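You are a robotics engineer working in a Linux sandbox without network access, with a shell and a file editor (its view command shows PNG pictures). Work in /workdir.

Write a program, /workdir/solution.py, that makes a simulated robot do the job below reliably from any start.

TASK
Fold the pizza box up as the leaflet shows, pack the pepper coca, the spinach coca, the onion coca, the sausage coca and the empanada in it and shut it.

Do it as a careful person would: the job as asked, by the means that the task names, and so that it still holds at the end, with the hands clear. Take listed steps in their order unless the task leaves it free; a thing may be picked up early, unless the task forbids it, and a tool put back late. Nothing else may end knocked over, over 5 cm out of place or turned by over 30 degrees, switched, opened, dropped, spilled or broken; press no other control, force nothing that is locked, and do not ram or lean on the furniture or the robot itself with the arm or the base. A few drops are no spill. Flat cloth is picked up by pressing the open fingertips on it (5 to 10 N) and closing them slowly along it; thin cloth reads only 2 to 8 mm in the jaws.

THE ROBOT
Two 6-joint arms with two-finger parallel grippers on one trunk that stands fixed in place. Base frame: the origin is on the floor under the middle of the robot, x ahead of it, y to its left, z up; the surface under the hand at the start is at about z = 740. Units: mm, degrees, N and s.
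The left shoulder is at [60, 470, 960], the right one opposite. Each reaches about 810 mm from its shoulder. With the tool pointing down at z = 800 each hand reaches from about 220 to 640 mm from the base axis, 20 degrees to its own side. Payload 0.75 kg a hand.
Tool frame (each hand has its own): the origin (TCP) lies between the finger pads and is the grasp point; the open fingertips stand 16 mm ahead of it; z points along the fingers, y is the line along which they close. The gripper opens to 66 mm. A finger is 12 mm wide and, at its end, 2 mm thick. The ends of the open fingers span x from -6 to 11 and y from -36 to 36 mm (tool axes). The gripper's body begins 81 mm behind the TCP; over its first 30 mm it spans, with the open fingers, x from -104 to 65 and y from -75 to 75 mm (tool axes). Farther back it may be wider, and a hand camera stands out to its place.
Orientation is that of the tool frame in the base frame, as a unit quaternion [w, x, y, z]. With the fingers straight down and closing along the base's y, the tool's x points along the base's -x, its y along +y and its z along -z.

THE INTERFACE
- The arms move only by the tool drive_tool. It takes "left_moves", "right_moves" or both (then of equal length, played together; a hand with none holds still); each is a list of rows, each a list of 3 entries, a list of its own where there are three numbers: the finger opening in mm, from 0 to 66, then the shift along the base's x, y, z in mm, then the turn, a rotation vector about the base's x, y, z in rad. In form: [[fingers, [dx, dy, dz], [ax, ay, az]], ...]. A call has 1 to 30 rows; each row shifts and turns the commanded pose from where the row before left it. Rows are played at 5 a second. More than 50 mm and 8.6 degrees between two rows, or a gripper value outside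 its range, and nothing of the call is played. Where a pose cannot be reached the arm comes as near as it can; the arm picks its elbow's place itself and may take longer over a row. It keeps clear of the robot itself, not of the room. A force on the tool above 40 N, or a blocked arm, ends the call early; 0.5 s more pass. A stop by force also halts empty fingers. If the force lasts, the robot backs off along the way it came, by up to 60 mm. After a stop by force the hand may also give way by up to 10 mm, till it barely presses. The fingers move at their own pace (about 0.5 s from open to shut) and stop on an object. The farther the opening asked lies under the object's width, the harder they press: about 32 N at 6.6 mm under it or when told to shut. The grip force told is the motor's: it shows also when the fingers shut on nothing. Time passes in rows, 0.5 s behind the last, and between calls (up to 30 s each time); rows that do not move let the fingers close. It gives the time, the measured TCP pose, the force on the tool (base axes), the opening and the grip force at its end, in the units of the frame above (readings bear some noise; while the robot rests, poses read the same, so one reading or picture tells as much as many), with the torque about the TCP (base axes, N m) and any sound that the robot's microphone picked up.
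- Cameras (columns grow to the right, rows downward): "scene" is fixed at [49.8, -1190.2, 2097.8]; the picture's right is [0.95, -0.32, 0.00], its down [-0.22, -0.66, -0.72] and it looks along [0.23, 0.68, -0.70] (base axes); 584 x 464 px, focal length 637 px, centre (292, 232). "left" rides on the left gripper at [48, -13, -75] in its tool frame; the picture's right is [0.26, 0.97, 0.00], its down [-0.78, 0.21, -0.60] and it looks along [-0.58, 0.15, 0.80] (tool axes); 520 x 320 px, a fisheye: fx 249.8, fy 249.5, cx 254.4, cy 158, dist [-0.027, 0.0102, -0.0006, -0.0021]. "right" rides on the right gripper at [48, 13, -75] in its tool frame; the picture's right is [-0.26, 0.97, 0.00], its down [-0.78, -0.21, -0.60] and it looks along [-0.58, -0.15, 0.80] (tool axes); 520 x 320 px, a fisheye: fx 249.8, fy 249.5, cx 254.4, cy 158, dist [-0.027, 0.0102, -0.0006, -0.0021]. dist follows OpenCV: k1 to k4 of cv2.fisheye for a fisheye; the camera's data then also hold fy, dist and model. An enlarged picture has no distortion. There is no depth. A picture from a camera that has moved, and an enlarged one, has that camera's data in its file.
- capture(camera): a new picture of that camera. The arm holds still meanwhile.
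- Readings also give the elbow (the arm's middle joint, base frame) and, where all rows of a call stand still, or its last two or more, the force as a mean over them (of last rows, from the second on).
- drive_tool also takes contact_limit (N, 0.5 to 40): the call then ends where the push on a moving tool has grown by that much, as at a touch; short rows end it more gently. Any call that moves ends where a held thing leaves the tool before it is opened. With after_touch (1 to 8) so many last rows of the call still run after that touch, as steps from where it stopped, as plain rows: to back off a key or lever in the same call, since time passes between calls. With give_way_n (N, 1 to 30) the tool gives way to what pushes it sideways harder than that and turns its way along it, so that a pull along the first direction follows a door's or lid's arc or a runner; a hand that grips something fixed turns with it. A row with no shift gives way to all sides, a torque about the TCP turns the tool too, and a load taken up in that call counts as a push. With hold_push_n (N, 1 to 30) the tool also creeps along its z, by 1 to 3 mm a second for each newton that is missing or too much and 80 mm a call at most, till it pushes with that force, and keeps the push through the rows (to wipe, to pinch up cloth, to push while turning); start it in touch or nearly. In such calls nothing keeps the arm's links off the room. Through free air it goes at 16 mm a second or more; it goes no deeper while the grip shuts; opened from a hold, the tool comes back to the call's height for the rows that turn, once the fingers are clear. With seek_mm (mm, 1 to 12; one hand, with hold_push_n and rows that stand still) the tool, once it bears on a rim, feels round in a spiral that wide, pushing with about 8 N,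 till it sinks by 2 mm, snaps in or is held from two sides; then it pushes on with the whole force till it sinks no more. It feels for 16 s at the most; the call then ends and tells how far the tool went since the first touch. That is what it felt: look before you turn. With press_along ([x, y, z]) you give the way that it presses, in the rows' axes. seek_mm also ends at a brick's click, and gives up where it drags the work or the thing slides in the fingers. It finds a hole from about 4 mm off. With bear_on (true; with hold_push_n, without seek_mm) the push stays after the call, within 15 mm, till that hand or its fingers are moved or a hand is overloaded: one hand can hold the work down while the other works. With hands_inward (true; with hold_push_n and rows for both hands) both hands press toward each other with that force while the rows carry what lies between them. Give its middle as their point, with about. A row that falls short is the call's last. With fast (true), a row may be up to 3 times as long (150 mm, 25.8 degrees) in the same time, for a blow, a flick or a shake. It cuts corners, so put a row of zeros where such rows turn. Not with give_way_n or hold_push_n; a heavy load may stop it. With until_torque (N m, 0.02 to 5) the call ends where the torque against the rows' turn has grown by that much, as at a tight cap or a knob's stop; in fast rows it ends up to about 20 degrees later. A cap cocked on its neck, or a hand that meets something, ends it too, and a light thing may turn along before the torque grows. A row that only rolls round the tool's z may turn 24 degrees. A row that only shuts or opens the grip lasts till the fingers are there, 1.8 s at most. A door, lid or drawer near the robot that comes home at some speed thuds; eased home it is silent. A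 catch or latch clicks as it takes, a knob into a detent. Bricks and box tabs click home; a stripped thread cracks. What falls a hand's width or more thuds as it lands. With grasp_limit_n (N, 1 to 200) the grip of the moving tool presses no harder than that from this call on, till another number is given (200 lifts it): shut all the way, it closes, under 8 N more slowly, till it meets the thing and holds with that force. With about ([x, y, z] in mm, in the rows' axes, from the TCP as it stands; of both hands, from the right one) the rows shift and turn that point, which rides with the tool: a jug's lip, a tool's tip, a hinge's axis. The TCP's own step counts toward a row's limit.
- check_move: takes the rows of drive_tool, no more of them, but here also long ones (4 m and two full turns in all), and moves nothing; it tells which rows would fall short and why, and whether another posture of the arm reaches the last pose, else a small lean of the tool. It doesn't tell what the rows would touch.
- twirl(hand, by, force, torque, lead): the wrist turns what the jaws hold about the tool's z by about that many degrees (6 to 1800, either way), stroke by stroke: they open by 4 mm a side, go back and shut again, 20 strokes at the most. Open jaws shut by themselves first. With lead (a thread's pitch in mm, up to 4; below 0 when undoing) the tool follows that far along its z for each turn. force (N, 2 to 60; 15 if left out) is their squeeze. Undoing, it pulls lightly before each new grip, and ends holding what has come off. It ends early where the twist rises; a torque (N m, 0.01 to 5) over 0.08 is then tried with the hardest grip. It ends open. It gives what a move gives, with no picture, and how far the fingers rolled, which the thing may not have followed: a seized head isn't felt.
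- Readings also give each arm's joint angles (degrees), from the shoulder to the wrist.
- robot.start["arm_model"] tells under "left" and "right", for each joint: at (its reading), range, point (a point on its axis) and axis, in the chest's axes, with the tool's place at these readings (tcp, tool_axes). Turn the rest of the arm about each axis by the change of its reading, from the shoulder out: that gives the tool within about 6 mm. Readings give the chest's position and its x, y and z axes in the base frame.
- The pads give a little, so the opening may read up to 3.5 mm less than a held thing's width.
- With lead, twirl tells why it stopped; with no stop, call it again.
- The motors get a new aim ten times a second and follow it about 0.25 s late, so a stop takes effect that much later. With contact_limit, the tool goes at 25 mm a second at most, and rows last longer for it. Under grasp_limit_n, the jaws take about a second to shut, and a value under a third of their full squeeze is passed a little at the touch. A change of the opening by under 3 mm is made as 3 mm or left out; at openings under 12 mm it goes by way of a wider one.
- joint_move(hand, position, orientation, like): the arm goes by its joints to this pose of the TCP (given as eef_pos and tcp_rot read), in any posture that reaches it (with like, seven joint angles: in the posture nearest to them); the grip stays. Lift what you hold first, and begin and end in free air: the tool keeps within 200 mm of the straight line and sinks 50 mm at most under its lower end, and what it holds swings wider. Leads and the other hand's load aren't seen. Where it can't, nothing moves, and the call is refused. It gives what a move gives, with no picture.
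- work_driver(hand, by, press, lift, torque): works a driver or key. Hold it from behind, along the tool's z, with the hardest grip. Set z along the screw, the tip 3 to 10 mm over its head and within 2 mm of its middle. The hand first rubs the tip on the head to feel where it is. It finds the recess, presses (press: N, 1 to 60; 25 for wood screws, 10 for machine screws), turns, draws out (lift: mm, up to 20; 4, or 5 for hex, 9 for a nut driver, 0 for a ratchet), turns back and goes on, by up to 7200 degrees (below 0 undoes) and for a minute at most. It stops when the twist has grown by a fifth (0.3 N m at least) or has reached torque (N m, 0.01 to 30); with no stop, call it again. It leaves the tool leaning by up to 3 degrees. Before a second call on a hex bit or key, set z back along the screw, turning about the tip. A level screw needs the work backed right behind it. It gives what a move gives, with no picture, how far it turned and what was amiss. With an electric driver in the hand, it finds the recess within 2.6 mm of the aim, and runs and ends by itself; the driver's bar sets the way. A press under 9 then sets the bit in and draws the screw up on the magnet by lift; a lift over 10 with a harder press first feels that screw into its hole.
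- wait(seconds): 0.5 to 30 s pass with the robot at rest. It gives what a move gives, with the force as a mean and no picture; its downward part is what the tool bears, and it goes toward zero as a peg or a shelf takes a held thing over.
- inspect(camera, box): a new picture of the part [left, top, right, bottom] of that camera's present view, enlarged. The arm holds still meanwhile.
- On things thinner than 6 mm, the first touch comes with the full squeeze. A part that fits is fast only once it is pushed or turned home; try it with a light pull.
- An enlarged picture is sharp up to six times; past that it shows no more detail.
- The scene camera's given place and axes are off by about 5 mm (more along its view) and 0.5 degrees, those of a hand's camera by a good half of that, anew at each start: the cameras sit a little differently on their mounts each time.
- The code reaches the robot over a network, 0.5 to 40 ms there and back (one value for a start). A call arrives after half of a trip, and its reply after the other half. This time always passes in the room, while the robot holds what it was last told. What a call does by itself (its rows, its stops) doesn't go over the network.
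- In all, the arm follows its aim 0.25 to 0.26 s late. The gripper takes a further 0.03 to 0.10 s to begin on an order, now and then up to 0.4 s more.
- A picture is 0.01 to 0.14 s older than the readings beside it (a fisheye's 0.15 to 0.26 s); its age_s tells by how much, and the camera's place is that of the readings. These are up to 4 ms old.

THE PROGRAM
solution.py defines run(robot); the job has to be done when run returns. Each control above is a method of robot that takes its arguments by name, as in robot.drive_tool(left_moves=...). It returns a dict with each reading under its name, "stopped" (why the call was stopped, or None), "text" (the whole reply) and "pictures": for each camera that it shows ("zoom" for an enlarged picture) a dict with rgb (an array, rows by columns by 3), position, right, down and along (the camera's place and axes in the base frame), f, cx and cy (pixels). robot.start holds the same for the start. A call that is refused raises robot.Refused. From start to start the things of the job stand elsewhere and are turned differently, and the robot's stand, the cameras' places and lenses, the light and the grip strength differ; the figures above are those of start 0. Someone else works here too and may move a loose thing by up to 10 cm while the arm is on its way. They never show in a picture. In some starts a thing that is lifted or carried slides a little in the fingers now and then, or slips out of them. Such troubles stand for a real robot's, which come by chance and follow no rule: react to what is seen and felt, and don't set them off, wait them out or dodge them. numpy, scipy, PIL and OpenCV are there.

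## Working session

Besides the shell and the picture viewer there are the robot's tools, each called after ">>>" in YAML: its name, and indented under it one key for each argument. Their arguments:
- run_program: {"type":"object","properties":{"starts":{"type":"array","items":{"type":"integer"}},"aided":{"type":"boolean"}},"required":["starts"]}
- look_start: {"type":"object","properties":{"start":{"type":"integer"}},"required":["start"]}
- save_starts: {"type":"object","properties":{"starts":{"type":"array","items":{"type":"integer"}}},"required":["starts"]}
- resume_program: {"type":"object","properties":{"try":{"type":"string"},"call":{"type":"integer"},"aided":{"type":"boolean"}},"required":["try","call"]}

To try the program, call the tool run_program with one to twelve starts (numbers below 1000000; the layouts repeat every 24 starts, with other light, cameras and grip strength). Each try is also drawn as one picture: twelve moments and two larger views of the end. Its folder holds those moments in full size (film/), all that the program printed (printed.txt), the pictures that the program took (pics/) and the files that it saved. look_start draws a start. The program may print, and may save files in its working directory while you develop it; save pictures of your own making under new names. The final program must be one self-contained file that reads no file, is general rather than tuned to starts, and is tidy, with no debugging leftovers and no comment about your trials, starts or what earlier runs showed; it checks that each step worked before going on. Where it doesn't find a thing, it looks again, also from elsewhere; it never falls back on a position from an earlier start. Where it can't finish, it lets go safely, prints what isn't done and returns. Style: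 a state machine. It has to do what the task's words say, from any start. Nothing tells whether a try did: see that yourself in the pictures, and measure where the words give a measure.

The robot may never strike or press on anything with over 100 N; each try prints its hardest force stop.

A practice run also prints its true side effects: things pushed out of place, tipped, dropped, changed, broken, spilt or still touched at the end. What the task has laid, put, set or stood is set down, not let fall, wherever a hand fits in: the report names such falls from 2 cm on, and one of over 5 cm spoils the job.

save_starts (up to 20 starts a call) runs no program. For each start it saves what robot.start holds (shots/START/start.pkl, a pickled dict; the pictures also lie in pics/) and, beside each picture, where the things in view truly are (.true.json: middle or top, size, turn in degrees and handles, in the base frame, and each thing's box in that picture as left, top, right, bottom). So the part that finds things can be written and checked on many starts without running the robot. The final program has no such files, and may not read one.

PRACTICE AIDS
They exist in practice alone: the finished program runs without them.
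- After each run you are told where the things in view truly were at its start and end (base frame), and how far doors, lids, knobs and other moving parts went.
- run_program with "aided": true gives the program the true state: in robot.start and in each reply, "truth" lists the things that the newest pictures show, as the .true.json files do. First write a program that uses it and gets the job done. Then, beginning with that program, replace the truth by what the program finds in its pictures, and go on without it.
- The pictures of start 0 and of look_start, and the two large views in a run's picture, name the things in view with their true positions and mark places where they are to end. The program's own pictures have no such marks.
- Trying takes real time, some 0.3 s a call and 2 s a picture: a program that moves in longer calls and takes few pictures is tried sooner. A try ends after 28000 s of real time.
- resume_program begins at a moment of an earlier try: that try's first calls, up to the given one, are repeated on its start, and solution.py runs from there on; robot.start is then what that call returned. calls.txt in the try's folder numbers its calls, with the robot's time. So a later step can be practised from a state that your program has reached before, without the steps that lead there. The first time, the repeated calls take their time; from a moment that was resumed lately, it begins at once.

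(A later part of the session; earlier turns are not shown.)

```bash
cd /workdir; cat src/h_front.py src/i_lid.py
```

```text
# ---------------------------------------------------------------- the front

def ray(degrees):
    """The way in which a panel of the front points when it is bent so far in all."""
    return Z * sin(degrees) - Y * cos(degrees)


class Front(Skill):
    """Raise the front wall, roll the inner wall over it and squeeze the two together.

    The other hand first lifts the box, so that a finger gets under the card. Then it holds a side upright,
    which makes that side's ear a stop for the wall.
    """
    WIDTH, LIFT, SIDE_HELD = 60.0, 45.0, 92.0
    HINGE = np.array([0, -91.5, THICKNESS / 2])
    # the states that the front can be left in: each crease's angle and its doubt
    LOCKED = dict(zip(FRONT_CHAIN, ((90, 1), (80, 2), (100, 2))))
    SPRUNG = dict(zip(FRONT_CHAIN, ((50, 6), (45, 2.4), (45, 15))))
    RAISED = dict(zip(FRONT_CHAIN, ((36, 9), (3, 2), (3, 10))))
    RAISING = ((12, 90), (25, 86), (40, 84), (55, 84), (70, 84), (85, 84))
    LEAVING = ((70, 84), (55, 84), (42, 84), (45, 125))
    # the wall's angle, the bend above it, and the push on the inner wall
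    ROLLING = ((30, 0, 0), (45, 0, 0), (60, 0, 0), (75, 3, 0), (88, 8, 2), (90, 25, 3), (90, 42, 3), (90, 55, 4))
    # the bend above the wall, the tool's lean, the push, the squeeze, and how far along the inner wall
    CLOSING = ((70, 33, 3, 0, 40), (85, 25, 4, 0, 40), (100, 15, 4, 0, 40), (112, 8, 4, 0, 40), (124, 3, 4, 1, 40),
               (136, 0, 3, 2, 42), (148, 0, 3, 2, 44), (158, 0, 1, 3, 45))

    def __init__(self, rig, angles=None):
        super().__init__(rig, angles)
        self.wall = self.angles.get("front wall", 0)
        self.bend = self.angles.get("wall top", 0) + self.angles.get("inner wall", 0)
        self.helpers = [Grip(rig, (50, 25), angles=angles)]

    def ways(self):
        for u, flip in product((0, -25, 25), (1, -1)):
            yield abs(u) / 60, u, flip

    def setup(self, u, flip):
        self.hinge, self.flip = self.HINGE + X * u, flip

    def finger_at(self, offset, tipped, width, finger):
        """The pose with the fingertip nearer the lid (1) or the other one (-1) at an offset from the wall's crease."""
        return tip_at(self.hinge + offset, attitude(lean(Y, tipped), Y * self.flip), finger * self.flip * width / 2)

    def under(self, offset):
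        return self.finger_at(offset, 35, self.WIDTH, -1)

    @staticmethod
    def on_inner_wall(wall, bend, along):
        return WALL * ray(wall) + 6.5 * ray(wall + min(0.6 * bend, 90)) + along * ray(wall + bend) + 2 * ray(wall + bend - 90)

    def rolling(self, wall, bend, push):
        width = np.interp(wall + bend, (30, 75), (30, self.WIDTH))
        return self.finger_at(self.on_inner_wall(wall, bend, 40), 36, width, 1), width, -push * ray(wall + bend - 90)

    def closing(self, bend, tipped, push, squeeze, along):
        offset = self.on_inner_wall(90, bend, along)
        width = (offset[1] + THICKNESS / 2) / cos(tipped)
        return self.finger_at(offset, tipped, width, 1), width - squeeze, 2 * Y * (push > 1) - push * Z

    def outline(self):
        raising = [self.under(-120 * Y + 2.5 * Z), self.under(84 * ray(85)), self.under(125 * ray(45))]
        rolling = [self.rolling(*self.ROLLING[k])[0] for k in (0, 4, 7)] + [self.closing(*row)[0] for row in self.CLOSING[1::3]]
        return raising + rolling if self.wall < 22 else rolling

    def run(self):
        (holder,) = self.helpers
        if self.wall < 22:
            self.raise_wall(holder)
        else:
            holder.take()
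            self.hold_upright(holder)
        self.roll()
        self.squeeze()
        self.arm.glide(RELAX, Step(width=50), STILL, STILL, Step(shifted(self.arm.aim, 80 * Z)))
        holder.let_go()

    def hold_upright(self, holder):
        holder.arm.move(self.step(holder.at()), Step(force=-8 * Z), self.step(holder.at(self.SIDE_HELD), None, -14 * Z), pace=12)

    def raise_wall(self, holder):
        arm = self.arm
        holder.take()
        self.sight(self.under(-125 * Y + 70 * Z))
        self.hover(self.under(-120 * Y + 12.5 * Z))
        arm.move(self.step(self.under(-118 * Y + 2.5 * Z)), pace=6)
        self.tracker.assume_angles({**self.RAISED, "front wall": (20, 20)})
        self.tracker.loosen(3, 1.5, SIDES + FRONT_EARS, 3)
        holder.arm.move(self.step(shifted(holder.at(), self.LIFT * Z)), STILL, pace=12)
        arm.move(self.step(self.under(-93 * Y + 2.5 * Z)), STILL, pace=8)
        self.hold_upright(holder)
        arm.move(*(self.step(self.under(reach * ray(angle))) for angle, reach in self.RAISING + self.LEAVING), pace=12)
        self.tracker.assume_angles(self.RAISED)
        self.sight(shifted(self.rolling(30, 0, 0)[0], 60 * Z - 35 * Y), 40)
        self.wall = self.rig.angles["front wall"]
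        if self.wall < 22:
            raise Stopped("the front wall has not come up")

    def roll(self):
        arm = self.arm
        rows = [self.rolling(*row) for row in self.ROLLING if row[1] > self.bend or self.bend < 15 and row[0] > self.wall]
        rows += [self.closing(*row) for row in self.CLOSING if row[0] > self.bend + 10]
        first, width, _ = self.rolling(self.wall, self.bend, 0)
        off, beyond = 9 * ray(self.wall + self.bend - 90), 28 * ray(self.wall + self.bend) * (self.wall + self.bend < 100)
        self.fly(shifted(first, off + beyond + 40 * Z), width)
        self.hover(shifted(first, off + beyond))
        self.tracker.expect_either(self.LOCKED, self.SPRUNG, self.RAISED)
        arm.move(self.step(shifted(first, off)), self.step(first), *(self.step(*row) for row in rows), STILL, pace=12, late=True,
                 grasp_limit_n=200)

    def squeeze(self):
        """Scrape the tabs along the base into their slots, with the outer finger set on the wall anew each time."""
        arm = self.arm
        for push, lift in ((0, 0), (0, 0), (-4, 0), (-4, 3), (-8, 3), (-8, 6), (-12, 6)):
            T = self.finger_at(8.5 * Z - THICKNESS / 2 * Y, 0, arm.width, -1)
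            arm.move(self.step(T, 0, push * Y + lift * Z), STILL, STILL, pace=5)
            if arm.width < 11:
                break
        arm.move(self.step(force=-3 * Z), STILL, STILL, self.step(force=-9 * Z), STILL, STILL, grasp_limit_n=5)


class PressTop(Skill):
    """Press the rolled front down, which drives its tabs home."""
    WIDTH = 0.0

    def ways(self):
        for heading, tipped in product(range(0, 360, 30), (8, 20)):
            yield tipped / 40, heading, tipped

    def setup(self, heading, tipped):
        self.pressing = tip_at(np.array([0, -87.5, 55]), leaning(turn(Z, heading)[:, 0], tipped), x=7.0)

    def outline(self):
        return [self.pressing]

    def run(self):
        self.sight(shifted(self.pressing, 70 * Z), 40)
        self.hover(shifted(self.pressing, 8 * Z), 0)
        self.arm.move(self.step(self.pressing), Step(force=-12 * Z), STILL, Step(force=-22 * Z), STILL, pace=4)
        self.tracker.loosen(2, 1)
        self.tracker.expect_either(Front.LOCKED, Front.SPRUNG)
        self.lift_off()


# ---------------------------------------------------------------- the lid

class RaiseLid(Skill):
    """Bend the back wall up by lifting the lid at a wing, while the other hand holds the base down."""
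    WIDTH, GOAL, SECONDS = 30.0, 60.0, 30

    def __init__(self, rig, angles=None):
        super().__init__(rig, angles)
        self.start = self.angles.get("back wall", 0)
        self.helpers = [Hold(rig, grid((0, -40, 40), (15, -10, 40)), angles=angles)]

    def ways(self):
        for name, flip, tipped in product(WINGS, (1, -1), (0, -15, 15)):
            yield abs(tipped) / 50, name, flip, tipped

    def setup(self, name, flip, tipped):
        self.name, self.flip, self.tipped = name, flip, tipped

    def at(self, angle):
        """The hand stays about upright while the wing turns between its fingers."""
        wing, bent = PANELS[self.name], self.angles[self.name]
        spot = placed(panel_poses({"back wall": angle, self.name: bent})[self.name], wing.crease + 25 * wing.out + 10 * Y)
        R = panel_poses({"back wall": 0.1 * angle, self.name: bent})[self.name][:3, :3]
        return tip_at(spot, R @ attitude(Y * sin(self.tipped) - wing.out * cos(self.tipped), Z * self.flip))

    def outline(self):
        return [self.at(angle) for angle in np.linspace(self.start, self.GOAL, 4)]

    def run(self):
        rig, arm, (holder,) = self.rig, self.arm, self.helpers
        holder.take()
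        self.sight(backed(self.at(self.start), 75), 40)
        self.angles = rig.angles
        self.hover(backed(self.at(self.start), 30), self.WIDTH)
        arm.move(self.step(self.at(self.start)), pace=10)
        arm.move(Step(width=0), STILL, grasp_limit_n=200)
        rest = springback(self.GOAL) - 3
        self.tracker.loosen(3, 1.5, [self.name], 3)
        self.tracker.assume_angle("back wall", rest, 9)
        self.tracker.assume_angle("lid", 0, 4)
        arm.move(*(self.step(self.at(angle)) for angle in np.linspace(self.start, self.GOAL, 13)[1:]), STILL)
        rig.wait(self.SECONDS)
        arm.move(*(self.step(self.at(angle)) for angle in np.linspace(self.GOAL, rest, 8)[1:]))
        arm.glide(Step(width=40), STILL, self.step(backed(self.at(rest), 80)), pace=30)
        holder.lift_off()


class Brace(Skill):
    """Hold the box by pressing on the top of its front, from ahead of it so that the lid can come down."""
    WIDTH = 45.0

    def ways(self):
        return [(0, 45), (0.1, 50), (0.2, 40)]

    def setup(self, tipped):
        self.pressing = tip_at(np.array([0, -89, 54]), leaning(Y, tipped), x=7.7)

    def outline(self):
        return [self.pressing]

    def take(self):
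        self.sight(shifted(self.pressing, 70 * Z))
        self.hover(shifted(self.pressing, 8 * Z))
        self.arm.move(self.step(self.pressing), Step(force=-8 * Z), pace=4)
        self.arm.holding = True


class Tuck(Skill):
    """Bend the flap in with the pad of one finger and lead it down behind the front, then press the lid shut."""
    BERTH = 10
    # the lid's angle and the flap's
    PATH = ((70, 66), (70, 72), (71, 78), (71, 84), (72, 90), (72, 95), (72, 100), (72, 104), (75, 104), (78, 104), (80, 103))

    def ways(self):
        for flip, tipped in product((1, -1), (12, 18)):
            yield tipped / 40, flip, tipped

    def setup(self, flip, tipped):
        self.flip, self.rotation = flip, attitude(lean(Y, tipped), Y * flip)

    def front_finger_at(self, point):
        return tip_at(point, self.rotation, -self.flip * OPEN / 2)

    def at(self, lid, flap, off=0.0):
        T = panel_poses({"back wall": 89, "lid": lid, FLAP: flap})[FLAP]
        return self.front_finger_at(placed(T, PANELS[FLAP].crease + 23 * Y - (THICKNESS / 2 + off) * Z))

    def on_lid(self):
        return self.front_finger_at(np.array([0, -66, 54]))

    def outline(self):
        return [self.at(62, 60, 30), self.at(*self.PATH[-1]), self.on_lid()]

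    def taken_by(self, main, box):
        return main.arm.cloud([box @ main.backstop], main.WIDTH)

    def take(self):
        """Come over from the front's top and take the lid's spring on the flap."""
        arm, lid, flap = self.arm, self.rig.angles["lid"], self.rig.angles[FLAP]
        here, ahead = inverse(self.rig.box) @ arm.aim, shifted(self.at(lid, flap, 30), 20 * Z)
        arm.glide(RELAX, self.step(shifted(here, 15 * Z - 10 * Y)), self.step(shifted(here, 25 * Z - 55 * Y)),
                  self.step(pose(ahead[:3, 3] - 85 * Y, here[:3, :3]), OPEN), pace=30)
        arm.glide(*arm.route(self.rig.box @ shifted(ahead, -30 * Y)), pace=30)
        self.rig.look(arm)
        lid, self.rest = self.rig.angles["lid"], self.rig.angles[FLAP]
        self.hover(self.at(lid, self.rest, 18))
        arm.move(self.step(self.at(lid, self.rest)), self.step(self.at(max(lid + 4, 66), self.rest + 5), None, -Z), pace=5)

    def run(self):
        rig, arm = self.rig, self.arm
        pushes = [0.08 * max(flap - self.rest, 0) for _, flap in self.PATH]
        for row, push in zip(self.PATH, pushes):
            rig.move({arm: [self.step(self.at(*row), None, push * Y - 2 * Z)], arm.other: [self.step(force=-push * Y)]}, 5)
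        here = inverse(rig.box) @ arm.aim
        rig.move({arm: [RELAX, self.step(shifted(here, 5 * Z - 15 * Y)), self.step(shifted(here, 60 * Z - 15 * Y))],
                  arm.other: [RELAX]}, 10)
        arm.glide(self.step(shifted(self.on_lid(), 55 * Z)), pace=30)
        arm.move(self.step(self.on_lid(), None, -3 * Z), Step(force=-10 * Z), pace=6)
        rig.wait(30)
        self.lift_off()


class Shut(Skill):
    """Swing the lid over with one hand, which then backs the box while the other one tucks the flap in."""
    WIDTH, HANDED_OVER = 45.0, 58.0

    def __init__(self, rig, angles=None):
        super().__init__(rig, angles)
        self.wall, self.lid = self.angles.get("back wall", 0), self.angles.get("lid", 0)
        self.helpers = [Brace(rig, angles), Tuck(rig, angles)]

    def ways(self):
        return [(0, 55), (0.1, 60), (0.2, 65), (0.2, 50)]

    def setup(self, tipped):
        self.rotation = leaning(-Y, tipped)
        self.backstop = tip_at(np.array([0, 94, 42]), self.rotation, x=-2.6)

    def at(self, wall, lid, along, off=0.0):
        T = panel_poses({"back wall": wall, "lid": lid})["lid"]
        return tip_at(placed(T, PANELS["lid"].crease + along * Y - (THICKNESS / 2 + off) * Z), self.rotation)

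    def path(self):
        """The poses and pushes that first raise the back wall and then bend the lid over."""
        first = np.interp(self.wall + self.lid, (40, 90), (160, 80))
        rows = [(self.at(wall, self.lid, min(first, np.interp(wall, (35, 50, 62, 76, 90), (160, 150, 130, 100, 80)))), -1.5 * Y)
                for wall in np.linspace(self.wall, 90, 8)]
        return rows + [(self.at(90, lid, 80 + lid / 5), -1.5 * Y - (lid > 40) * Z)
                       for lid in np.linspace(self.lid, self.HANDED_OVER, 7)[1:]]

    def approach(self):
        return self.at(self.wall, self.lid, np.interp(self.wall + self.lid, (40, 90), (160, 80)), 30)

    def outline(self):
        return [shifted(self.approach(), 50 * Y)] + [T for T, _ in self.path()[1::3]] + [self.backstop]

    def run(self):
        rig, arm, (brace, tuck) = self.rig, self.arm, self.helpers
        brace.take()
        self.fly(shifted(self.approach(), 90 * Y + 20 * Z))
        self.hover(self.approach())
        for name, angle in (("back wall", 60), ("lid", 30)):
            self.tracker.assume_angle(name, angle, 25)
        arm.move(*(self.step(T, None, push) for T, push in self.path()), STILL, pace=15)
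        self.tracker.loosen(2, 0.7, [FLAP], 3)
        self.tracker.assume_angle("back wall", 90, 1)
        self.tracker.assume_angle("lid", self.HANDED_OVER + 6, 5)
        tuck.take()
        here = inverse(rig.box) @ arm.aim
        arm.glide(RELAX, self.step(shifted(here, 30 * Z + 10 * Y)), self.step(shifted(self.backstop, 70 * Z + 40 * Y)),
                  self.step(shifted(self.backstop, 25 * Y)), pace=30)
        self.hover(shifted(self.backstop, 6 * Y))
        arm.move(self.step(self.backstop), pace=3)
        self.tracker.loosen(5, 2)
        self.tracker.expect_either({"back wall": (88, 2), "lid": (93, 2), FLAP: (85, 2)},
                                   {"back wall": (60, 12), "lid": (55, 14), FLAP: (62, 10)})
        tuck.run()
        arm.glide(self.step(shifted(self.backstop, 40 * Y + 30 * Z)))
```

```bash
cd /workdir; cat src/z_job.py dev/shim.py; cat p.sh; cat dev/tr.py
```

```text
# ---------------------------------------------------------------- the job

class Job:
    """The state machine. Each state looks at what is done, does one step and names the next state."""
    AT_EASE = 0.35

    def __init__(self, robot):
        self.rig = Rig(robot)
        self.tracker = self.rig.tracker
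        self.tries, self.bends = {}, {}
        self.interrupted, self.last_seen = None, []

    def run(self, state="survey"):
        while state:
            try:
                state = self.step(state)
            except Stopped:
                self.interrupted = self.interrupted if state == "recover" else state
                state = "recover"

    def step(self, state):
        return getattr(self, state)()

    def attempt(self, what, most):
        """Count a try at something, and tell how many came before it."""
        self.tries[what] = self.tries.get(what, 0) + 1
        if self.tries[what] > most:
            raise Stuck(f"{what} did not work in {most} tries")
        return self.tries[what] - 1

    # ---- finding things

    def survey(self):
        """Find the blank, learn the arms' offsets on it, and chart the table."""
        rig, first = self.rig, self.rig.robot.start["pictures"]
        pictures = [rig.masked(arm, first[arm.name]) for arm in rig.arms]
        for y, tipped in ((170, -12), (170, 15), (450, 18), (420, -8)):
            views = {arm: pose((330 + 3 * tipped, y * arm.side, 1060), attitude(lean(X, tipped), Y)) for arm in rig.arms}
            rig.move({arm: arm.route(view, OPEN) for arm, view in views.items()}, 45, 8, free=True)
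            pictures += [rig.picture(arm) for arm in rig.arms]
        views = [(picture, self.tracker.camera(picture)) for picture in [Picture(first["scene"])] + pictures[:6]]
        self.tracker.assume_place(find_blank(views)[1], 15, 3)
        for picture in pictures[2:6] + pictures[:2]:
            self.tracker.fit_box(picture)
        rig.room.chart([(picture, self.tracker.camera(picture)) for picture in pictures], rig.box)
        for arm in rig.arms:
            self.calibrate(arm)
        rig.room.chart([(picture, self.tracker.camera(picture)) for picture in pictures], rig.box)
        return "fold_sides"

    def calibrate(self, arm):
        rig = self.rig
        spots = placed(rig.box, grid((-40, 0, 40), range(-100, 260, 20), (0,)))
        spot = spots[(abs(length((spots - arm.linkage.shoulder)[:, :2]) - 470) + abs(spots[:, 0] - 380) / 3).argmin()]
        for shift, tipped, roll in (((-20, 50, 140), 0, 0), ((30, 20, 130), 10, -50), ((0, 0, 110), 10, 50)):
            point = spot + np.multiply(shift, [1, arm.side, 1])
            rig.fly(arm, pose(point, arm.natural(point, tipped) @ turn(Z, roll * arm.side)))
            rig.look(arm)
        rig.park(arm)

    def recover(self):
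        """After a move that ended early: let go, draw back and look again."""
        rig = self.rig
        self.attempt("getting clear", 25)
        for arm in rig.arms:
            arm.fixed_lag, arm.holding = None, False
        low = [arm for arm in rig.arms if arm.aim[2, 3] < rig.safe_height() - 10]
        if low:
            rig.move({arm: [Step(None, max(arm.width, 24), NO_FORCE), STILL] for arm in low})
            rig.move({arm: [Step(backed(arm.aim, 60))] for arm in low}, 15, free=True)
        self.tracker.loosen(15, 5, CREASES, 1)
        rig.inspect([name for name, doubt in self.tracker.doubts.items() if doubt > 2.5], 2.5)
        return self.interrupted

    # ---- finding a place to work

    def ahead(self, group):
        """The moves of a group, which one place of the box should suit, and those of the next group."""
        rig, sides = self.rig, dict.fromkeys(SIDES, 90)
        tray = {**dict.fromkeys(SIDES + FRONT_EARS + BACK_EARS + FRONT_CHAIN, 90)}
        creased = {**tray, **dict.fromkeys(WINGS, 95), FLAP: 60}
        groups = {"sides": [skill for name in SIDES for skill in (Pry(rig, name, {}), Press(rig, name, angles={}))],
                  "ears": [Twist(rig, name, 170, angles=sides) for name in FRONT_EARS + BACK_EARS],
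                  "front": [Front(rig, sides), PressTop(rig)],
                  "wings": [skill for name in WINGS + (FLAP,) for skill in (Pry(rig, name, tray), Press(rig, name, angles=tray))],
                  "lid": [RaiseLid(rig, creased)],
                  "pack": self.packing(),
                  "shut": [Shut(rig, {**creased, "back wall": 25})]}
        return [skills for skills in list(groups.values())[list(groups).index(group):] if skills][:2]

    def perform(self, skill, group, what, most, creases=(), within=1.5):
        """Make a move and look at these creases, or first bring the box to where it can be made. Tells which."""
        rig = self.rig
        if not self.tracker.knows(creases, 3) and self.tries.get(f"seeing for {what}", 0) <= self.tries.get(what, 0):
            self.attempt(f"seeing for {what}", most + 1)
            rig.inspect(creases, 2.5)
            return False
        variety = self.tries.get(what, 0) // 2
        possible = skill.choose(rig.box, variety)
        now = skill.comfort(rig.box[None])[0] if possible else 0
        if now < self.AT_EASE:
            if self.move_box_for(skill, group, now):
                return False
            if not skill.choose(rig.box, variety):
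                raise Stuck(f"there is no place for {what}")
        self.attempt(what, most)
        skill.run()
        rig.inspect(creases, within, skill.arm)
        return True

    def move_box_for(self, skill, group, now):
        """Bring the box to a better place for a move and for those that follow. Tells whether there is one."""
        rig, here = self.rig, self.tracker.place
        places = grid(range(330, 450, 10), range(-260, 261, 20), 180 * np.round(here[2] / 180) + np.arange(-30, 31, 7.5))
        gap = np.min([rig.room.card_gap(planar(here + (places - here) * share), rig.angles) + 20 * (1 - share)
                      for share in (0.33, 0.67, 1)], 0)
        places, gap = places[gap > 10], gap[gap > 10]
        comfort = np.minimum(skill.comfort(planar(places)), 1)
        keep = np.flatnonzero(comfort > max(min(comfort.max(initial=0) - 0.3, 0.6), now + 0.15))
        keep = keep[::len(keep) // 250 + 1]
        places, merit = places[keep], (3 * comfort + np.minimum(gap, 30) / 30)[keep]
        for weight, skills in zip((1, 0.3), self.ahead(group)):
            merit += weight * sum(np.clip(other.comfort(planar(places)), 0, 1) for other in skills)
        merit -= length((places - here) * [1, 1, 3]) / 300
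        places = places[np.argsort(-merit)]
        while len(places):
            if skill.choose(planar(places[0])) and self.move_box(places[0]):
                return True
            places = places[length((places - places[0]) * [1, 1, 3]) > 30]
        return False

    def move_box(self, place):
        """Bring the box to a place, or some of the way there. Tells whether the hands could."""
        rig = self.rig
        way = np.r_[placed(inverse(rig.box), np.r_[place[:2], TABLE])[:2], place[2] - self.tracker.place[2]]
        for share in (1, 0.6, 0.3):
            for mover in (Grip(rig, (40, 0, 60), way * share), Drag(rig, way * share)):
                if mover.choose(rig.box):
                    self.attempt("moving the box", 25)
                    mover.run()
                    rig.inspect()
                    return True
        return False

    # ---- folding

    def bend_for(self, name, rest, first):
        """How far to bend a crease so that it comes to rest at an angle, learning from the last try."""
        last, now = self.bends.get(name), self.rig.angles[name]
        return first if last is None else last + (rest - now) / 0.63 * (abs(rest - now) < 15)

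    def fold_flaps(self, names, group, least, rest, first_bend, seconds):
        """One step in folding the sides, the wings or the flap. Tells whether they all stand far enough."""
        rig, angles = self.rig, self.rig.angles
        todo = [name for name in names if angles[name] < least]
        if not todo:
            return True
        name = min(todo, key=lambda name: angles[name] > 7)
        if angles[name] < 7:
            self.perform(Pry(rig, name), group, f"lifting the {name}", 10, [name], 2)
        else:
            press = Press(rig, name, self.bend_for(name, rest, first_bend), seconds)
            if self.perform(press, group, f"folding the {name}", 7, [name], 1):
                self.bends[name] = press.goal
        return False

    def fold_sides(self):
        return "fold_ears" if self.fold_flaps(SIDES, "sides", 85, 90, 146, 60) else "fold_sides"

    def fold_ears(self):
        angles = self.rig.angles
        todo = [name for name in FRONT_EARS + BACK_EARS if angles[name] < (74 if name in FRONT_EARS else 89)]
        if not todo:
            return "fold_front"
        name = todo[0]
        rest, first, seconds = (82, 155, 0) if name in FRONT_EARS else (95, 168, 30)
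        twist = Twist(self.rig, name, min(self.bend_for(name, rest, first), 180), seconds)
        if self.perform(twist, "ears", f"folding the {name}", 6, [name]):
            self.bends[name] = twist.goal
        return "fold_ears"

    def front_is_rolled(self):
        wall, top, inner = (self.rig.angles[name] for name in FRONT_CHAIN)
        return wall > 84 and top + inner > 165

    def fold_front(self):
        if self.front_is_rolled():
            return "lock_front"
        self.perform(Front(self.rig), "front", "rolling the front", 5, FRONT_CHAIN, 2.5)
        return "fold_front"

    def lock_front(self):
        if not self.perform(PressTop(self.rig), "front", "pressing the tabs home", 4, FRONT_CHAIN, 2.5):
            return "lock_front"
        return "fold_wings" if self.front_is_rolled() else "fold_front"

    def fold_wings(self):
        return "fold_flap" if self.fold_flaps(WINGS, "wings", 92, 97, 156, 45) else "fold_wings"

    def fold_flap(self):
        return "raise_lid" if self.fold_flaps([FLAP], "wings", 53, 60, 108, 0) else "fold_flap"

    def raise_lid(self):
        if self.rig.angles["back wall"] > 15:
            return "find_foods"
        self.perform(RaiseLid(self.rig), "lid", "raising the lid", 4, ["back wall", "lid"])
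        return "raise_lid"

    # ---- packing

    def find_foods(self):
        """Look over the boards, then where a food went missing, then over the whole table, until all have been seen."""
        rig = self.rig
        turn = self.attempt("finding the food", 12)
        spots = self.last_seen[::-1] + [np.r_[place[:2], TABLE + BOARD] for place, _ in rig.room.boards]
        spots += [placed(rig.box, THICKNESS * Z)] + list(grid((400, 600), (-600, -400, -200, 0, 200, 400, 600), (TABLE + 5,)))
        for spot in spots:
            views = list(rig.vantages(spot))
            for arm, view in (views[turn % 2:] + views)[:2]:
                if len(rig.foods) + len(rig.packed) < len(FOODS):
                    rig.fly(arm, view)
                    self.note_foods(rig.look_for_foods(arm, spot))
        missing = [name for name in FOODS if name not in {**rig.foods, **rig.packed}]
        return "find_foods" if missing else "pack"

    def note_foods(self, found):
        rig = self.rig
        for name, food in found.items():
            if name not in rig.packed and food.score > rig.foods.get(name, food._replace(score=0)).score:
                rig.foods[name] = food

    def packing(self):
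        """A move for each food that is still to be packed: the first to the middle, the others each to their own side."""
        rig = self.rig
        foods = [rig.foods[name] for name in FOODS if name in rig.foods]
        free = [place for place in Pack.PLACES if all(length((place - other)[:2]) > 30 for other in rig.packed.values())]
        first = int(not rig.packed)
        pairs = [*zip(foods[:first], free), *zip(sorted(foods[first:], key=lambda food: food.place[1]),
                                                 sorted(free[first:], key=lambda place: placed(rig.box, place * [1, 1, 0])[1]))]
        return [Pack(rig, *pair) for pair in sorted(pairs, key=lambda pair: FOODS.index(pair[0].name))]

    def pack(self):
        rig = self.rig
        if len(rig.packed) == len(FOODS):
            return "shut"
        if len(rig.packed) + len(rig.foods) < len(FOODS):
            return "find_foods"
        moves = self.packing()
        hardest = min(moves, key=lambda move: move.comfort(rig.box[None])[0])
        now = max(hardest.comfort(rig.box[None])[0], 0)
        if "placing the box for packing" not in self.tries and now < self.AT_EASE:
            self.attempt("placing the box for packing", 1)
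            self.move_box_for(hardest, "pack", now)
            return "pack"
        move = moves[0]
        name = move.food.name
        self.last_seen = [move.food.pose[:3, 3]]
        if self.perform(move, "pack", f"packing the {name}", 8):
            self.last_seen = [placed(rig.box, THICKNESS * Z)]
            food = rig.look_for_foods(move.arm, placed(rig.box, np.r_[move.place[:2], THICKNESS]), 100).get(name)
            if food and rig.in_tray(food) is not None and length((rig.in_tray(food) - move.place)[:2]) < 12:
                rig.packed[name] = rig.in_tray(food)
            elif food:
                rig.foods[name] = food
        return "pack"

    # ---- shutting

    def shut(self):
        angles = self.rig.angles
        if angles["back wall"] > 80 and angles["back wall"] + angles["lid"] > 176:
            return None
        self.perform(Shut(self.rig), "shut", "shutting the lid", 5, ["back wall", "lid"])
        return "shut"


def run(robot):
    Job(robot).run()


# ======== development shim
import pickle as _pk, sys as _sys, time as _time, traceback as _tb, copy as _copy
np.set_printoptions(precision=1, suppress=True, linewidth=200)
_LOG = []; _MARKS = {}; _LOOKS = []; _TXT = []; _G = {'n': 0, 'T': {}, 'fresh': set()}
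RESUME = None; UNTIL = None; PATCH = None; _T0 = _time.time()
def _short(n): return ''.join(w[0] for w in n.split()).upper().replace('LW', 'W') if n != 'lid' else 'L'
def _where():
    f = _sys._getframe(2); out = []
    while f:
        n = f.f_code.co_name
        if n[0] not in '_<' and n not in ('move', 'glide', 'run', 'step'): out.append(f'{n}:{f.f_lineno}' if not out else n)
        if n == 'run': break
        f = f.f_back
    return '<'.join(out[:3])
def say(*a): _TXT.append(f"{_G['n']} " + ' '.join(map(str, a)))
def _truth():
    T = _G['T']; b = T.get('pizza box')
    return (np.r_[b['centre'][:2], b['yaw'], b['tilt']] if b else None), {n: t['now'] for n, t in T.items() if 'now' in t}, set(_G['fresh'])
class _Robot:
    def __init__(s, r): s.r = r; s.start = r.start; s.Refused = r.Refused; s._note(r.start)
    def _note(s, r):
        tr = r.get('truth') or []
        for t in tr: _G['T'][t['name'].replace('pizza box ', '')] = t
        _G['fresh'] = {t['name'].replace('pizza box ', '') for t in tr}
    def __getattr__(s, name):
        def _call(**kw):
            w = _where(); _G['n'] += 1; t0 = _time.time(); r = getattr(s.r, name)(**kw); dt = _time.time() - t0; s._note(r); rig = _G['job'].rig
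            if r.get('stopped'): say('STOP', w, re.sub('stopped in|the force on the tool passed its limit| hand', '', r['stopped'])[:34])
            if r.get('heard'): say('HEARD', w, r['heard'])
            for k in r:
                if ' hand out' in k: say('SHORT', w, k[:5], str(r[k])[-60:])
            _LOG.append(dict(n=_G['n'], dt=dt, what=name, where=w, r={k: v for k, v in r.items() if k not in ('pictures', 'truth', 'text')}, truth=_truth(), x=rig.tracker.x.copy(),
                             foods={n: t for n, t in _G['T'].items() if n in _G['fresh'] and ('coca' in n or n == 'empanada')}))
            return r
        return _call
_move = Rig.move
def _move2(s, ways, *a, **k):
    try: return _move(s, ways, *a, **k)
    finally: _LOG[-1]['drive'] = {a.name: tuple(a.drive) for a in ways}
Rig.move = _move2
_fit = Tracker.fit_box
def _fit2(s, p):
    x0, P0, g0 = s.x.copy(), s.P.copy(), s.guesses; t = _time.process_time(); ok = _fit(s, p)
    if p.arm: _LOOKS.append(dict(n=p.n, arm=p.arm.name, joints=p.joints, mount=p.mount, clear=np.packbits(p.clear), x0=x0, P0=P0, g0=g0, x=s.x.copy(), sd=np.sqrt(np.diag(s.P)), ok=ok, truth=_truth(), t=_time.process_time() - t, where=_where()))
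    if not ok: say('NOFIT', p.n, _where())
    return ok
Tracker.fit_box = _fit2
_pinit = Picture.__init__
def _pinit2(s, *a, **k): _pinit(s, *a, **k); s.n = _G['n']
Picture.__init__ = _pinit2
def _state(job):
    rig = job.rig
    return _copy.deepcopy(dict(x=rig.tracker.x, P=rig.tracker.P, guesses=rig.tracker.guesses, arms=[(tuple(a.drive), a.bias) for a in rig.arms], room=rig.room.__dict__, T=_G['T'],
        job={k: v for k, v in job.__dict__.items() if k not in ('rig', 'tracker') and not callable(v)}, reply={k: v for k, v in rig.reply.items() if k not in ('pictures',)}))
_step = Job.step
def _step2(s, state):
    _MARKS[_G['n']] = (state, _state(s))
    if UNTIL and UNTIL(s, state): return None
    try: nxt = _step(s, state)
    except Stopped as e: 'stopped in' in str(e) or say('EXC', str(e)[:40]); raise
    b, A, fresh = _truth(); E = s.rig.angles; D = s.tracker.doubts; old = _G.get('E', {}); _G['E'] = E
    txt = ' '.join(f"{_short(n)}={E[n]:.0f}" + (f"~{D[n]:.0f}" if D[n] > 2 else '') + (f"({A[n]:.0f})" if n in A and abs(A[n] - E[n]) > 1.5 else '') for n in E
                   if abs(E[n] - old.get(n, 0)) > 1.5 or n in fresh and abs(A[n] - E[n]) > 3)
    err = '' if b is None or abs(wrapped(s.tracker.place - b[:3])).max() < 3 else f' err{wrapped(s.tracker.place - b[:3]).round().astype(int)}'
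    say(f"{state}>{nxt}", *s.tracker.place.round().astype(int), txt + err)
    return nxt
Job.step = _step2
def run(robot):
    t0 = _time.time(); r = _Robot(robot); job = _G['job'] = Job(r); state = 'survey'
    try:
        if robot.start.get('time', 0) > 0.5:
            _MARKS.update({k: v for k, v in _pk.load(open(f'/workdir/runs/{RESUME[0]}/marks.pkl', 'rb')).items() if k <= RESUME[1]}); state, m = _MARKS[RESUME[1]]; m = _copy.deepcopy(m); _G['n'] = RESUME[1]
            rig = job.rig; rig.tracker.x, rig.tracker.P, rig.tracker.guesses, rig.reply = m['x'], m['P'], m.get('guesses', ()), m['reply']; rig.room.__dict__.update(m['room']); job.__dict__.update(m['job']); _G['T'] = {**m['T'], **_G['T']}; _G['E'] = rig.angles
            for a, (d, b) in zip(rig.arms, m['arms']): a.drive, a.bias = Drive(*d), b
            if len(RESUME) > 2: state = RESUME[2]
        if PATCH: PATCH(job)
        job.run(state)
    except Exception: say('CRASH', ' '.join(f'{f.name}:{f.lineno}' for f in _tb.extract_tb(_sys.exc_info()[2])[-3:]), repr(_sys.exc_info()[1])[:200])
    say(f'end {_time.strftime("%H:%M")} real {_time.time() - t0:.0f}s cpu {_time.process_time():.0f}s sim {job.rig.reply["time"]:.0f}s')
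    _pk.dump((_LOG, _LOOKS), open('log.pkl', 'wb')); _pk.dump(_MARKS, open('marks.pkl', 'wb')); open('say.txt', 'w').write('\n'.join(_TXT) + '\n'); print(' ' * 1700)
def _layout():
    import json
    c = np.array(_G['T']['pizza box']['centre'][:2])
    return min(range(24), key=lambda s: min(length(c - t['centre'][:2]) for t in json.load(open(f'/workdir/shots/{s}/pics/000_scene.true.json'))['things'] if t['name'] == 'pizza box'))
R=$(ls -d /workdir/runs/* | tail -${2:-1}); for r in $R; do echo "# $(basename $r)"; sed 's/  */ /g;s/\[ /[/g' $r/say.txt | cut -c1-170 | tail -${1:-60}; done
"trace of calls: python3 dev/tr.py run from to [crease shorts]"
exec(open('/workdir/dev/ld.py').read())
L,K=load(sys.argv[1]); a,b=int(sys.argv[2]),int(sys.argv[3]); names=sys.argv[4].split(',') if len(sys.argv)>4 else []
rig=fake_rig(pickle.load(open('/workdir/shots/0/start.pkl','rb'))); last={}
for l in L:
    if not a<=l['n']<=b or 'time' not in l['r'] or l['where'][:3] in ('fly','par','tou'): continue
    box,A,fresh=l['truth']; r=l['r']; out=[l['n'],l['where'].split('<')[0][:16],f"t{r['time']:.0f}"]
    if box is not None: out.append('box %.0f %.0f %.0f'%tuple(box[:3])+(f' /{box[3]:.0f}' if box[3]>1 else ''))
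    out+= [f"{short(n)}={v:.0f}" for n,v in A.items() if short(n) in names and n in fresh]
    rig.reply=r; rig.tracker.x=l['x']
    for arm in rig.arms:
        if arm.name in l.get('drive',{}) and l['drive'][arm.name][4].any() or arm.name in l.get('drive',{}) and arm.pose[2,3]<830:
            arm.drive=Drive(*l['drive'][arm.name]); Rb=rig.box[:3,:3]; p=placed(inverse(rig.box)@arm.pose,[2.5,0,16])
            out.append(f"|{arm.name[0]} {p.round().astype(int)} miss{(Rb.T@arm.miss()).round().astype(int)} ff{(Rb.T@arm.drive.force).round().astype(int)} F{(Rb.T@arm.felt).round().astype(int)} w{arm.width:.0f} G{r[arm.name+'_grip_force']:.0f}")
    print(' '.join(' '.join(map(str,out)).split()).replace('[ ','['))
```

```bash
cd /workdir; cat dev/ld.py; for s in 0 16 21; do echo "== $s"; grep -n -i "front\|HEARD\|STOP" runs/084_start$s/say.txt | head -14 | cut -c1-170; done
```

```text
import pickle,glob,json,sys,time
exec(''.join(open(f).read() for f in sorted(glob.glob('/workdir/src/*.py'))))
np.set_printoptions(precision=1,suppress=True,linewidth=200)
def rdir(r): return sorted(glob.glob(f'/workdir/runs/{r}*'))[-1] if not r.startswith('/') else r
def load(r): return pickle.load(open(rdir(r)+'/log.pkl','rb'))
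def fake_rig(reply):
    class R: start=reply
    return Rig(R)
def short(n): return ''.join(w[0] for w in n.split()).upper().replace('LW','W') if n!='lid' else 'L'
def picfiles(r): return sorted(glob.glob(rdir(r)+'/pics/*.png'))
def picdata(f):
    d=json.load(open(f[:-4]+'.json')); d=d.get('camera',d) if isinstance(d.get('camera'),dict) else d; d['rgb']=cv2.imread(f)[...,::-1].copy(); return d
def pictures(r):
    "all looks of a run as (record, Picture); also the pictures that were not fitted, by file"
    L,K=load(r); rig=fake_rig(pickle.load(open('/workdir/shots/0/start.pkl','rb'))); out=[]
    F=[(f,np.array(json.load(open(f[:-4]+'.json'))['position'])) for f in picfiles(r)]
    for k in K:
        arm=rig.arms[k['arm']=='right']; pos=(arm.linkage.pose(k['joints'])@k['mount'])[:3,3]
        c=[f for f,p in F if length(p-pos)<.06 and k['arm'] in f[-10:]]
        if not c: continue
        f=min(c,key=lambda f:abs(int(f.split('/')[-1].split('_')[0])-k['n']*1.2)); p=Picture(picdata(f),arm); p.joints,p.mount=k['joints'],k['mount']; p.clear=np.unpackbits(k['clear']).reshape(p.clear.shape); p.file=f; out.append((k,p))
    return out
def overlay(p,tr,scale=1):
    im=p.rgb[...,::-1].copy(); im[p.clear==0]//=2; cam=inverse(planar(tr.place))@tr.camera(p); im=cv2.resize(im,None,fx=scale,fy=scale,interpolation=cv2.INTER_CUBIC)
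    pts,ac,ix=SOLID.edges(tr.angles,cam[:3,3],p.pixel); px=p.project(placed(inverse(cam),pts)); e,f=p.find_edges(unit(pts-cam[:3,3])@cam[:3,:3],ac@cam[:3,:3],2)
    for q,ok,s in zip(px,f&(abs(e)<1.1),p.shows(px)):
        if s: cv2.circle(im,tuple(np.rint(((q+.5)*scale-.5)*16).astype(int)),12,(0,255,0) if ok else (0,0,255),-1,cv2.LINE_AA,4)
    return im
def tracker_at(x,P=None):
    t=Tracker(); t.x=x.copy()
    if P is not None: t.P=P.copy()
    return t
def mont(ims,cols,f='/workdir/view/m.png'):
    ims=list(ims); ims+=[ims[0]*0]*(-len(ims)%cols); cv2.imwrite(f,np.vstack([np.hstack(ims[i:i+cols]) for i in range(0,len(ims),cols)]))
def captures(r,first=0):
    "(log entry, Picture, camera, rig) for each capture of a run"
    L,K=load(r); rig=fake_rig(pickle.load(open('/workdir/shots/0/start.pkl','rb'))); F=[f for f in picfiles(r) if not f.split('/')[-1].startswith('000')]
    C=[l for l in L if l['what']=='capture']; F=F[-len(C):]; i=0; foods={}
    for l in L:
        if 'left_eef_pos' in l['r']: rig.reply=l['r']
        if l['what']!='capture': continue
        f=F[i]; i+=1
        if l['n']<first: continue
        rig.tracker.x=l['x'].copy(); arm=rig.arms['right' in f[-10:]]; p=Picture(picdata(f),arm); p.file=f; cam=rig.tracker.camera(p)
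        p.hide(cam,hand_parts(arm.pose,arm.width)[:2]); yield l,p,cam,rig
== 0
18:232 fold_ears>fold_front 390 196 157 
19:242 fold_front>fold_front 418 160 172  err[ 1 -3 -1]
20:270 HEARD squeeze:1877 click, click
22:275 fold_front>fold_front 422 157 172 FW=90 WT=80 IW=100 RFE=79~3(90) LS=87(91) LFE=83(90)
23:275 fold_front>lock_front 422 157 172 RFE=79~3(90)
24:283 lock_front>fold_wings 421 160 173 RFE=79~3(90) LS=89 LFE=82(90)
34:449 STOP   row 1 (right):  at 40 N (the read
45:568 HEARD fly:1200<inspect<recover thud
== 16
5:72 STOP   row 2 (left):  at 40 N (the readi
20:246 fold_ears>fold_front 349 3 180 
21:271 fold_front>fold_front 349 6 180 FW=48(50) WT=45~2(34) IW=52~2(62) RFE=80~3(85) LS=85(88) LFE=80(86)
23:291 fold_front>fold_front 344 2 180 WT=44~2(38) IW=60~2(66) RFE=80~3(86) LS=87 LFE=79(86)
24:303 STOP roll:1866  row 12 (left):  at 47 N (the read
25:312 recover>fold_front 341 -13 179 WT=46~2(38) IW=63~5(66) RFE=84(86)
26:316 fold_front>fold_front 341 -12 179 FW=51 WT=44~2(38) IW=59~2(66) LFE=79(86)
27:325 STOP roll:1866  row 12 (left):  at 51 N (the read
28:330 recover>fold_front 338 -20 180 WT=45~2(38) IW=59~3(66)
29:333 fold_front>fold_front 338 -20 180 WT=45~2(38) IW=58~2(66) LFE=79(86)
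31:357 fold_front>fold_front 334 -21 180 FW=49(52) WT=44~2(38) IW=64~2(68) LFE=79(86)
32:357 CRASH fold_front:2394 perform:2311 attempt:2233 Stuck('rolling the front did not work in 5 tries')
== 21
6:86 STOP   row 2 (left):  at 40 N (the readi
22:303 fold_ears>fold_front 396 23 158 
23:315 fold_front>fold_front 368 21 180 
24:335 STOP roll:1866  row 30 (left): the held thing lef
25:343 HEARD squeeze:1877 click, click
27:348 fold_front>fold_front 370 21 179 FW=89 WT=80 IW=100 RS=90 RFE=79~3(90) LS=85(90) LFE=82(90) err[-4 -2  0]
28:348 fold_front>lock_front 370 21 179 RFE=79~3(90) err[-4 -2  0]
29:359 lock_front>fold_wings 371 21 179 WT=80(86) IW=100(93) RFE=82(90) err[-3 -2  0]
70:774 STOP set_down:2200  row 6 (right):  at 40 N (the read
71:777 STOP park:1211<make_way<fly  row 6 (right):  at 40 N (the read
```

```bash
cd /workdir; python3 dev/tr.py 084_start0 232 275 FW,WT,IW,RFE,LFE,RS,LS | cut -c1-200; echo; python3 dev/tr.py 084_start16 246 285 FW,WT,IW,RFE,LFE,RS,LS | cut -c1-200
```

```text
236 hover:1409 t744 box 387 198 157 RFE=79 FW=0 RS=88 LS=90 |l [104 40 65] miss[0 0 0] ff[0 0 0] F[-1 1 3] w30 G0
237 take:1535 t746 box 387 198 157 RFE=79 FW=0 RS=88 LS=90 |l [102 40 31] miss[0 0 -1] ff[0 0 0] F[-2 1 2] w30 G0
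238 take:1536 t747 box 388 198 157 RFE=79 FW=0 RS=88 LS=90 |l [102 40 30] miss[0 0 0] ff[0 0 0] F[-1 -1 4] w2 G32
239 t749 box 417 163 173 RFE=79 FW=0 RS=88 LS=90 |l [105 39 30] miss[-2 1 0] ff[0 0 0] F[5 -6 10] w2 G32
240 let_go:1543 t751 box 417 163 173 RFE=79 FW=0 RS=88 LFE=79 LS=90
246 hover:1409 t764 box 417 163 173 RFE=79 FW=0 RS=88 LS=90 |r [102 64 61] miss[0 0 0] ff[0 0 0] F[4 10 1] w30 G0
247 hover:1411 t765 box 417 163 173 RFE=79 FW=0 RS=88 LS=90 |r [102 60 65] miss[0 0 0] ff[0 0 0] F[0 2 1] w30 G0
248 take:1535 t767 box 417 163 173 RFE=79 FW=0 RS=88 LS=90 |r [103 53 28] miss[-1 -3 2] ff[0 0 0] F[3 10 2] w30 G0
249 take:1536 t768 box 417 164 173 RFE=79 FW=0 RS=88 LS=90 |r [103 52 28] miss[-1 -2 2] ff[0 0 0] F[3 10 2] w2 G33
252 hover:1409 t772 box 417 164 172 RFE=79 WT=0 IW=-0 FW=0 RS=88 LFE=79 |l [-24 -187 30] miss[0 0 0] ff[0 0 0] F[4 1 2] w60 G0
253 raise_wall:1844 t774 box 417 164 172 RFE=79 WT=0 IW=-0 FW=0 RS=88 LFE=79 |l [-25 -184 21] miss[0 -1 0] ff[0 0 0] F[4 0 2] w60 G0
254 raise_wall:1847 t775 box 417 161 172 /9 RFE=79 WT=0 IW=-0 FW=0 RS=79 LFE=79 |r [103 52 64] miss[-1 -2 10] ff[0 0 0] F[-1 -2 -4] w2 G32
255 raise_wall:1848 t777 box 417 161 172 /9 RFE=79 WT=0 IW=-0 FW=1 RS=79 LFE=79 |l [-26 -164 20] miss[1 4 1] ff[0 0 0] F[-8 -2 -4] w60 G1
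256 hold_upright:183 t779 box 418 161 172 RFE=79 WT=2 IW=2 FW=6 RS=91 LFE=79 |r [103 53 27] miss[-2 -3 2] ff[0 0 -14] F[-1 -1 14] w2 G32
257 raise_wall:1850 t784 box 419 160 172 RFE=86 WT=1 IW=1 FW=31 RS=91 LFE=79
261 hover:1409 t788 box 419 160 172 RFE=86 WT=1 IW=1 FW=31 RS=91 LFE=79 |l [-26 -214 57] miss[0 0 0] ff[0 0 0] F[-1 -1 2] w33 G0
262 hover:1411 t789 box 419 160 172 RFE=86 WT=1 IW=1 FW=31 RS=91 LFE=79 |l [-25 -215 54] miss[0 0 0] ff[0 0 0] F[-2 -1 2] w33 G0
263 roll:1866 t796 box 419 159 172 RFE=90 WT=98 IW=52 FW=90 RS=91 LFE=91 LS=91
264 roll:1866 t798 box 419 158 171 RFE=90 WT=98 IW=60 FW=90 RS=91 LFE=90 LS=91 |l [-25 -78 13] miss[0 -2 -1] ff[0 0 -1] F[-1 1 9] w25 G8
265 squeeze:1874 t799 box 419 158 171 RFE=90 WT=96 IW=63 FW=89 RS=91 LFE=90 LS=91 |l [-26 -79 13] miss[1 -2 -3] ff[0 0 0] F[5 -2 11] w23 G27
266 squeeze:1874 t800 box 419 158 171 RFE=90 WT=95 IW=65 FW=89 RS=91 LFE=90 LS=91 |l [-26 -79 13] miss[1 -3 -3] ff[0 0 0] F[-1 2 11] w23 G26
267 squeeze:1874 t801 box 419 158 171 RFE=90 WT=95 IW=66 FW=89 RS=91 LFE=90 LS=91 |l [-26 -79 13] miss[1 -3 -3] ff[0 -4 0] F[-1 11 7] w23 G26
268 squeeze:1874 t803 box 419 158 171 RFE=90 WT=90 IW=73 FW=89 RS=91 LFE=90 LS=91 |l [-26 -80 13] miss[1 -2 -3] ff[0 -4 3] F[4 7 6] w21 G28
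269 squeeze:1874 t804 box 422 161 173 RFE=90 WT=70 IW=110 FW=90 RS=90 LFE=90 LS=91 |l [-27 -89 15] miss[2 7 -5] ff[0 -8 3] F[3 12 5] w9 G32
270 squeeze:1877 t806 box 422 161 173 RFE=90 WT=80 IW=100 FW=90 RS=90 LFE=90 LS=91 |l [-27 -89 13] miss[2 7 -3] ff[0 0 -9] F[-1 -2 8] w9 G5
271 t809 box 422 160 173 RFE=90 WT=80 IW=99 FW=90 RS=90 LFE=90 LS=91
272 let_go:1543 t811 box 422 160 173 RFE=90 WT=80 IW=99 FW=90 RS=91 LFE=90 LS=91

249 hover:1409 t714 box 348 0 -180 RS=88 IW=0 LFE=79 WT=-0 RFE=80 FW=0 LS=87 |r [103 58 65] miss[0 0 0] ff[0 0 0] F[-1 -2 3] w30 G0
250 take:1535 t715 box 348 0 -180 RS=88 IW=0 LFE=79 WT=-0 RFE=80 FW=0 LS=87 |r [104 52 28] miss[-2 -2 2] ff[0 0 0] F[2 6 1] w30 G0
251 take:1536 t716 box 346 0 -180 RS=88 IW=0 LFE=79 WT=-0 RFE=80 FW=0 LS=87 |r [104 52 28] miss[-1 -2 2] ff[0 0 0] F[3 3 2] w2 G28
254 hover:1409 t724 box 347 1 -180 RS=88 IW=0 LFE=79 WT=-0 RFE=80 FW=0 |l [2 -188 30] miss[0 0 0] ff[0 0 0] F[4 -2 2] w60 G0
255 hover:1411 t725 box 347 1 -180 RS=88 IW=0 LFE=79 WT=-0 RFE=80 FW=0 |l [-1 -187 31] miss[0 0 0] ff[0 0 0] F[1 -1 -4] w60 G0
256 raise_wall:1844 t726 box 347 1 -180 RS=88 IW=0 LFE=79 WT=-0 RFE=80 FW=0 |l [-1 -183 23] miss[1 -2 -2] ff[0 0 0] F[1 -2 3] w60 G0
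257 raise_wall:1847 t728 box 344 2 -180 /10 RS=79 IW=0 LFE=79 WT=-0 RFE=80 FW=0 |r [104 52 70] miss[-2 -2 5] ff[0 0 0] F[0 0 -5] w2 G27
258 raise_wall:1848 t729 box 344 2 -180 /10 RS=79 IW=0 LFE=79 WT=-0 RFE=80 FW=0 |l [2 -161 20] miss[-2 1 2] ff[0 0 0] F[3 -3 4] w60 G0
259 hold_upright:183 t731 box 347 5 -180 RS=91 IW=3 LFE=79 WT=4 RFE=80 FW=8 |r [102 49 28] miss[-2 1 1] ff[0 0 -14] F[1 2 14] w2 G27
260 raise_wall:1850 t736 box 348 2 179 RS=92 IW=1 LFE=79 WT=1 RFE=88 FW=35
264 hover:1409 t740 box 348 2 179 RS=92 IW=1 LFE=79 WT=1 RFE=88 FW=35 |l [1 -214 56] miss[0 0 0] ff[0 0 0] F[0 -1 3] w33 G0
265 roll:1866 t747 box 348 2 179 RS=92 IW=84 LFE=89 WT=71 RFE=90 FW=88 LS=88
266 roll:1866 t748 box 348 2 179 RS=92 IW=93 LFE=90 WT=70 RFE=90 FW=89 LS=88 |l [0 -82 7] miss[0 3 4] ff[0 0 -1] F[0 2 2] w24 G1
267 squeeze:1874 t749 box 350 -1 178 RS=92 IW=111 LFE=90 WT=70 RFE=90 FW=90 LS=88 |l [-3 -87 7] miss[3 6 3] ff[0 0 0] F[0 -1 11] w8 G27
268 squeeze:1877 t751 box 349 0 178 RS=92 IW=111 LFE=90 WT=69 RFE=90 FW=90 LS=88 |l [-2 -87 3] miss[2 6 7] ff[0 0 -9] F[0 -2 9] w9 G5
269 t754 box 348 3 180 RS=91 IW=62 LFE=86 WT=34 RFE=88 FW=50 LS=88
270 let_go:1543 t756 box 348 3 180 RS=88 IW=62 LFE=86 WT=34 RFE=85 FW=50 LS=88
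275 hover:1409 t765 box 348 3 180 IW=62 LFE=86 FW=50 LS=88 |r [-108 54 70] miss[0 0 0] ff[0 0 0] F[-3 -1 2] w30 G0
276 hover:1411 t766 box 348 3 180 IW=62 LFE=86 FW=50 LS=88 |r [-105 56 64] miss[0 0 0] ff[0 0 0] F[-1 -1 2] w30 G0
277 take:1535 t767 box 348 3 180 IW=62 LFE=86 FW=50 LS=88 |r [-100 50 30] miss[-3 0 0] ff[0 0 0] F[5 6 2] w30 G0
278 take:1536 t769 box 344 3 -180 IW=62 LFE=84 FW=50 LS=87 |r [-100 49 30] miss[-3 1 0] ff[0 0 0] F[3 4 2] w2 G27
279 hold_upright:183 t770 box 344 3 -180 IW=62 LFE=89 FW=50 LS=92 |r [-98 50 30] miss[-2 0 0] ff[0 0 -14] F[-7 -8 10] w2 G27
281 hover:1409 t774 box 343 3 -180 RS=88 IW=62 LFE=89 WT=34 RFE=85 FW=50 LS=92 |l [0 -122 60] miss[0 0 0] ff[0 0 0] F[-1 1 3] w60 G0
282 roll:1866 t778 box 345 -1 -179 RS=89 IW=102 LFE=90 WT=62 RFE=90 FW=89 LS=92 |l [1 -81 12] miss[-1 1 0] ff[0 0 -1] F[-1 2 4] w22 G1
283 squeeze:1874 t779 box 345 -2 -179 RS=89 IW=114 LFE=90 WT=66 RFE=90 FW=90 LS=92 |l [0 -86 9] miss[0 4 1] ff[0 0 0] F[-1 3 2] w8 G27
284 squeeze:1877 t781 box 345 -2 -179 RS=89 IW=114 LFE=90 WT=66 RFE=90 FW=90 LS=92 |l [-1 -86 9] miss[1 4 1] ff[0 0 -9] F[1 0 5] w9 G5
285 t783 box 345 2 179 RS=88 IW=66 LFE=89 WT=38 RFE=86 FW=51 LS=92
```

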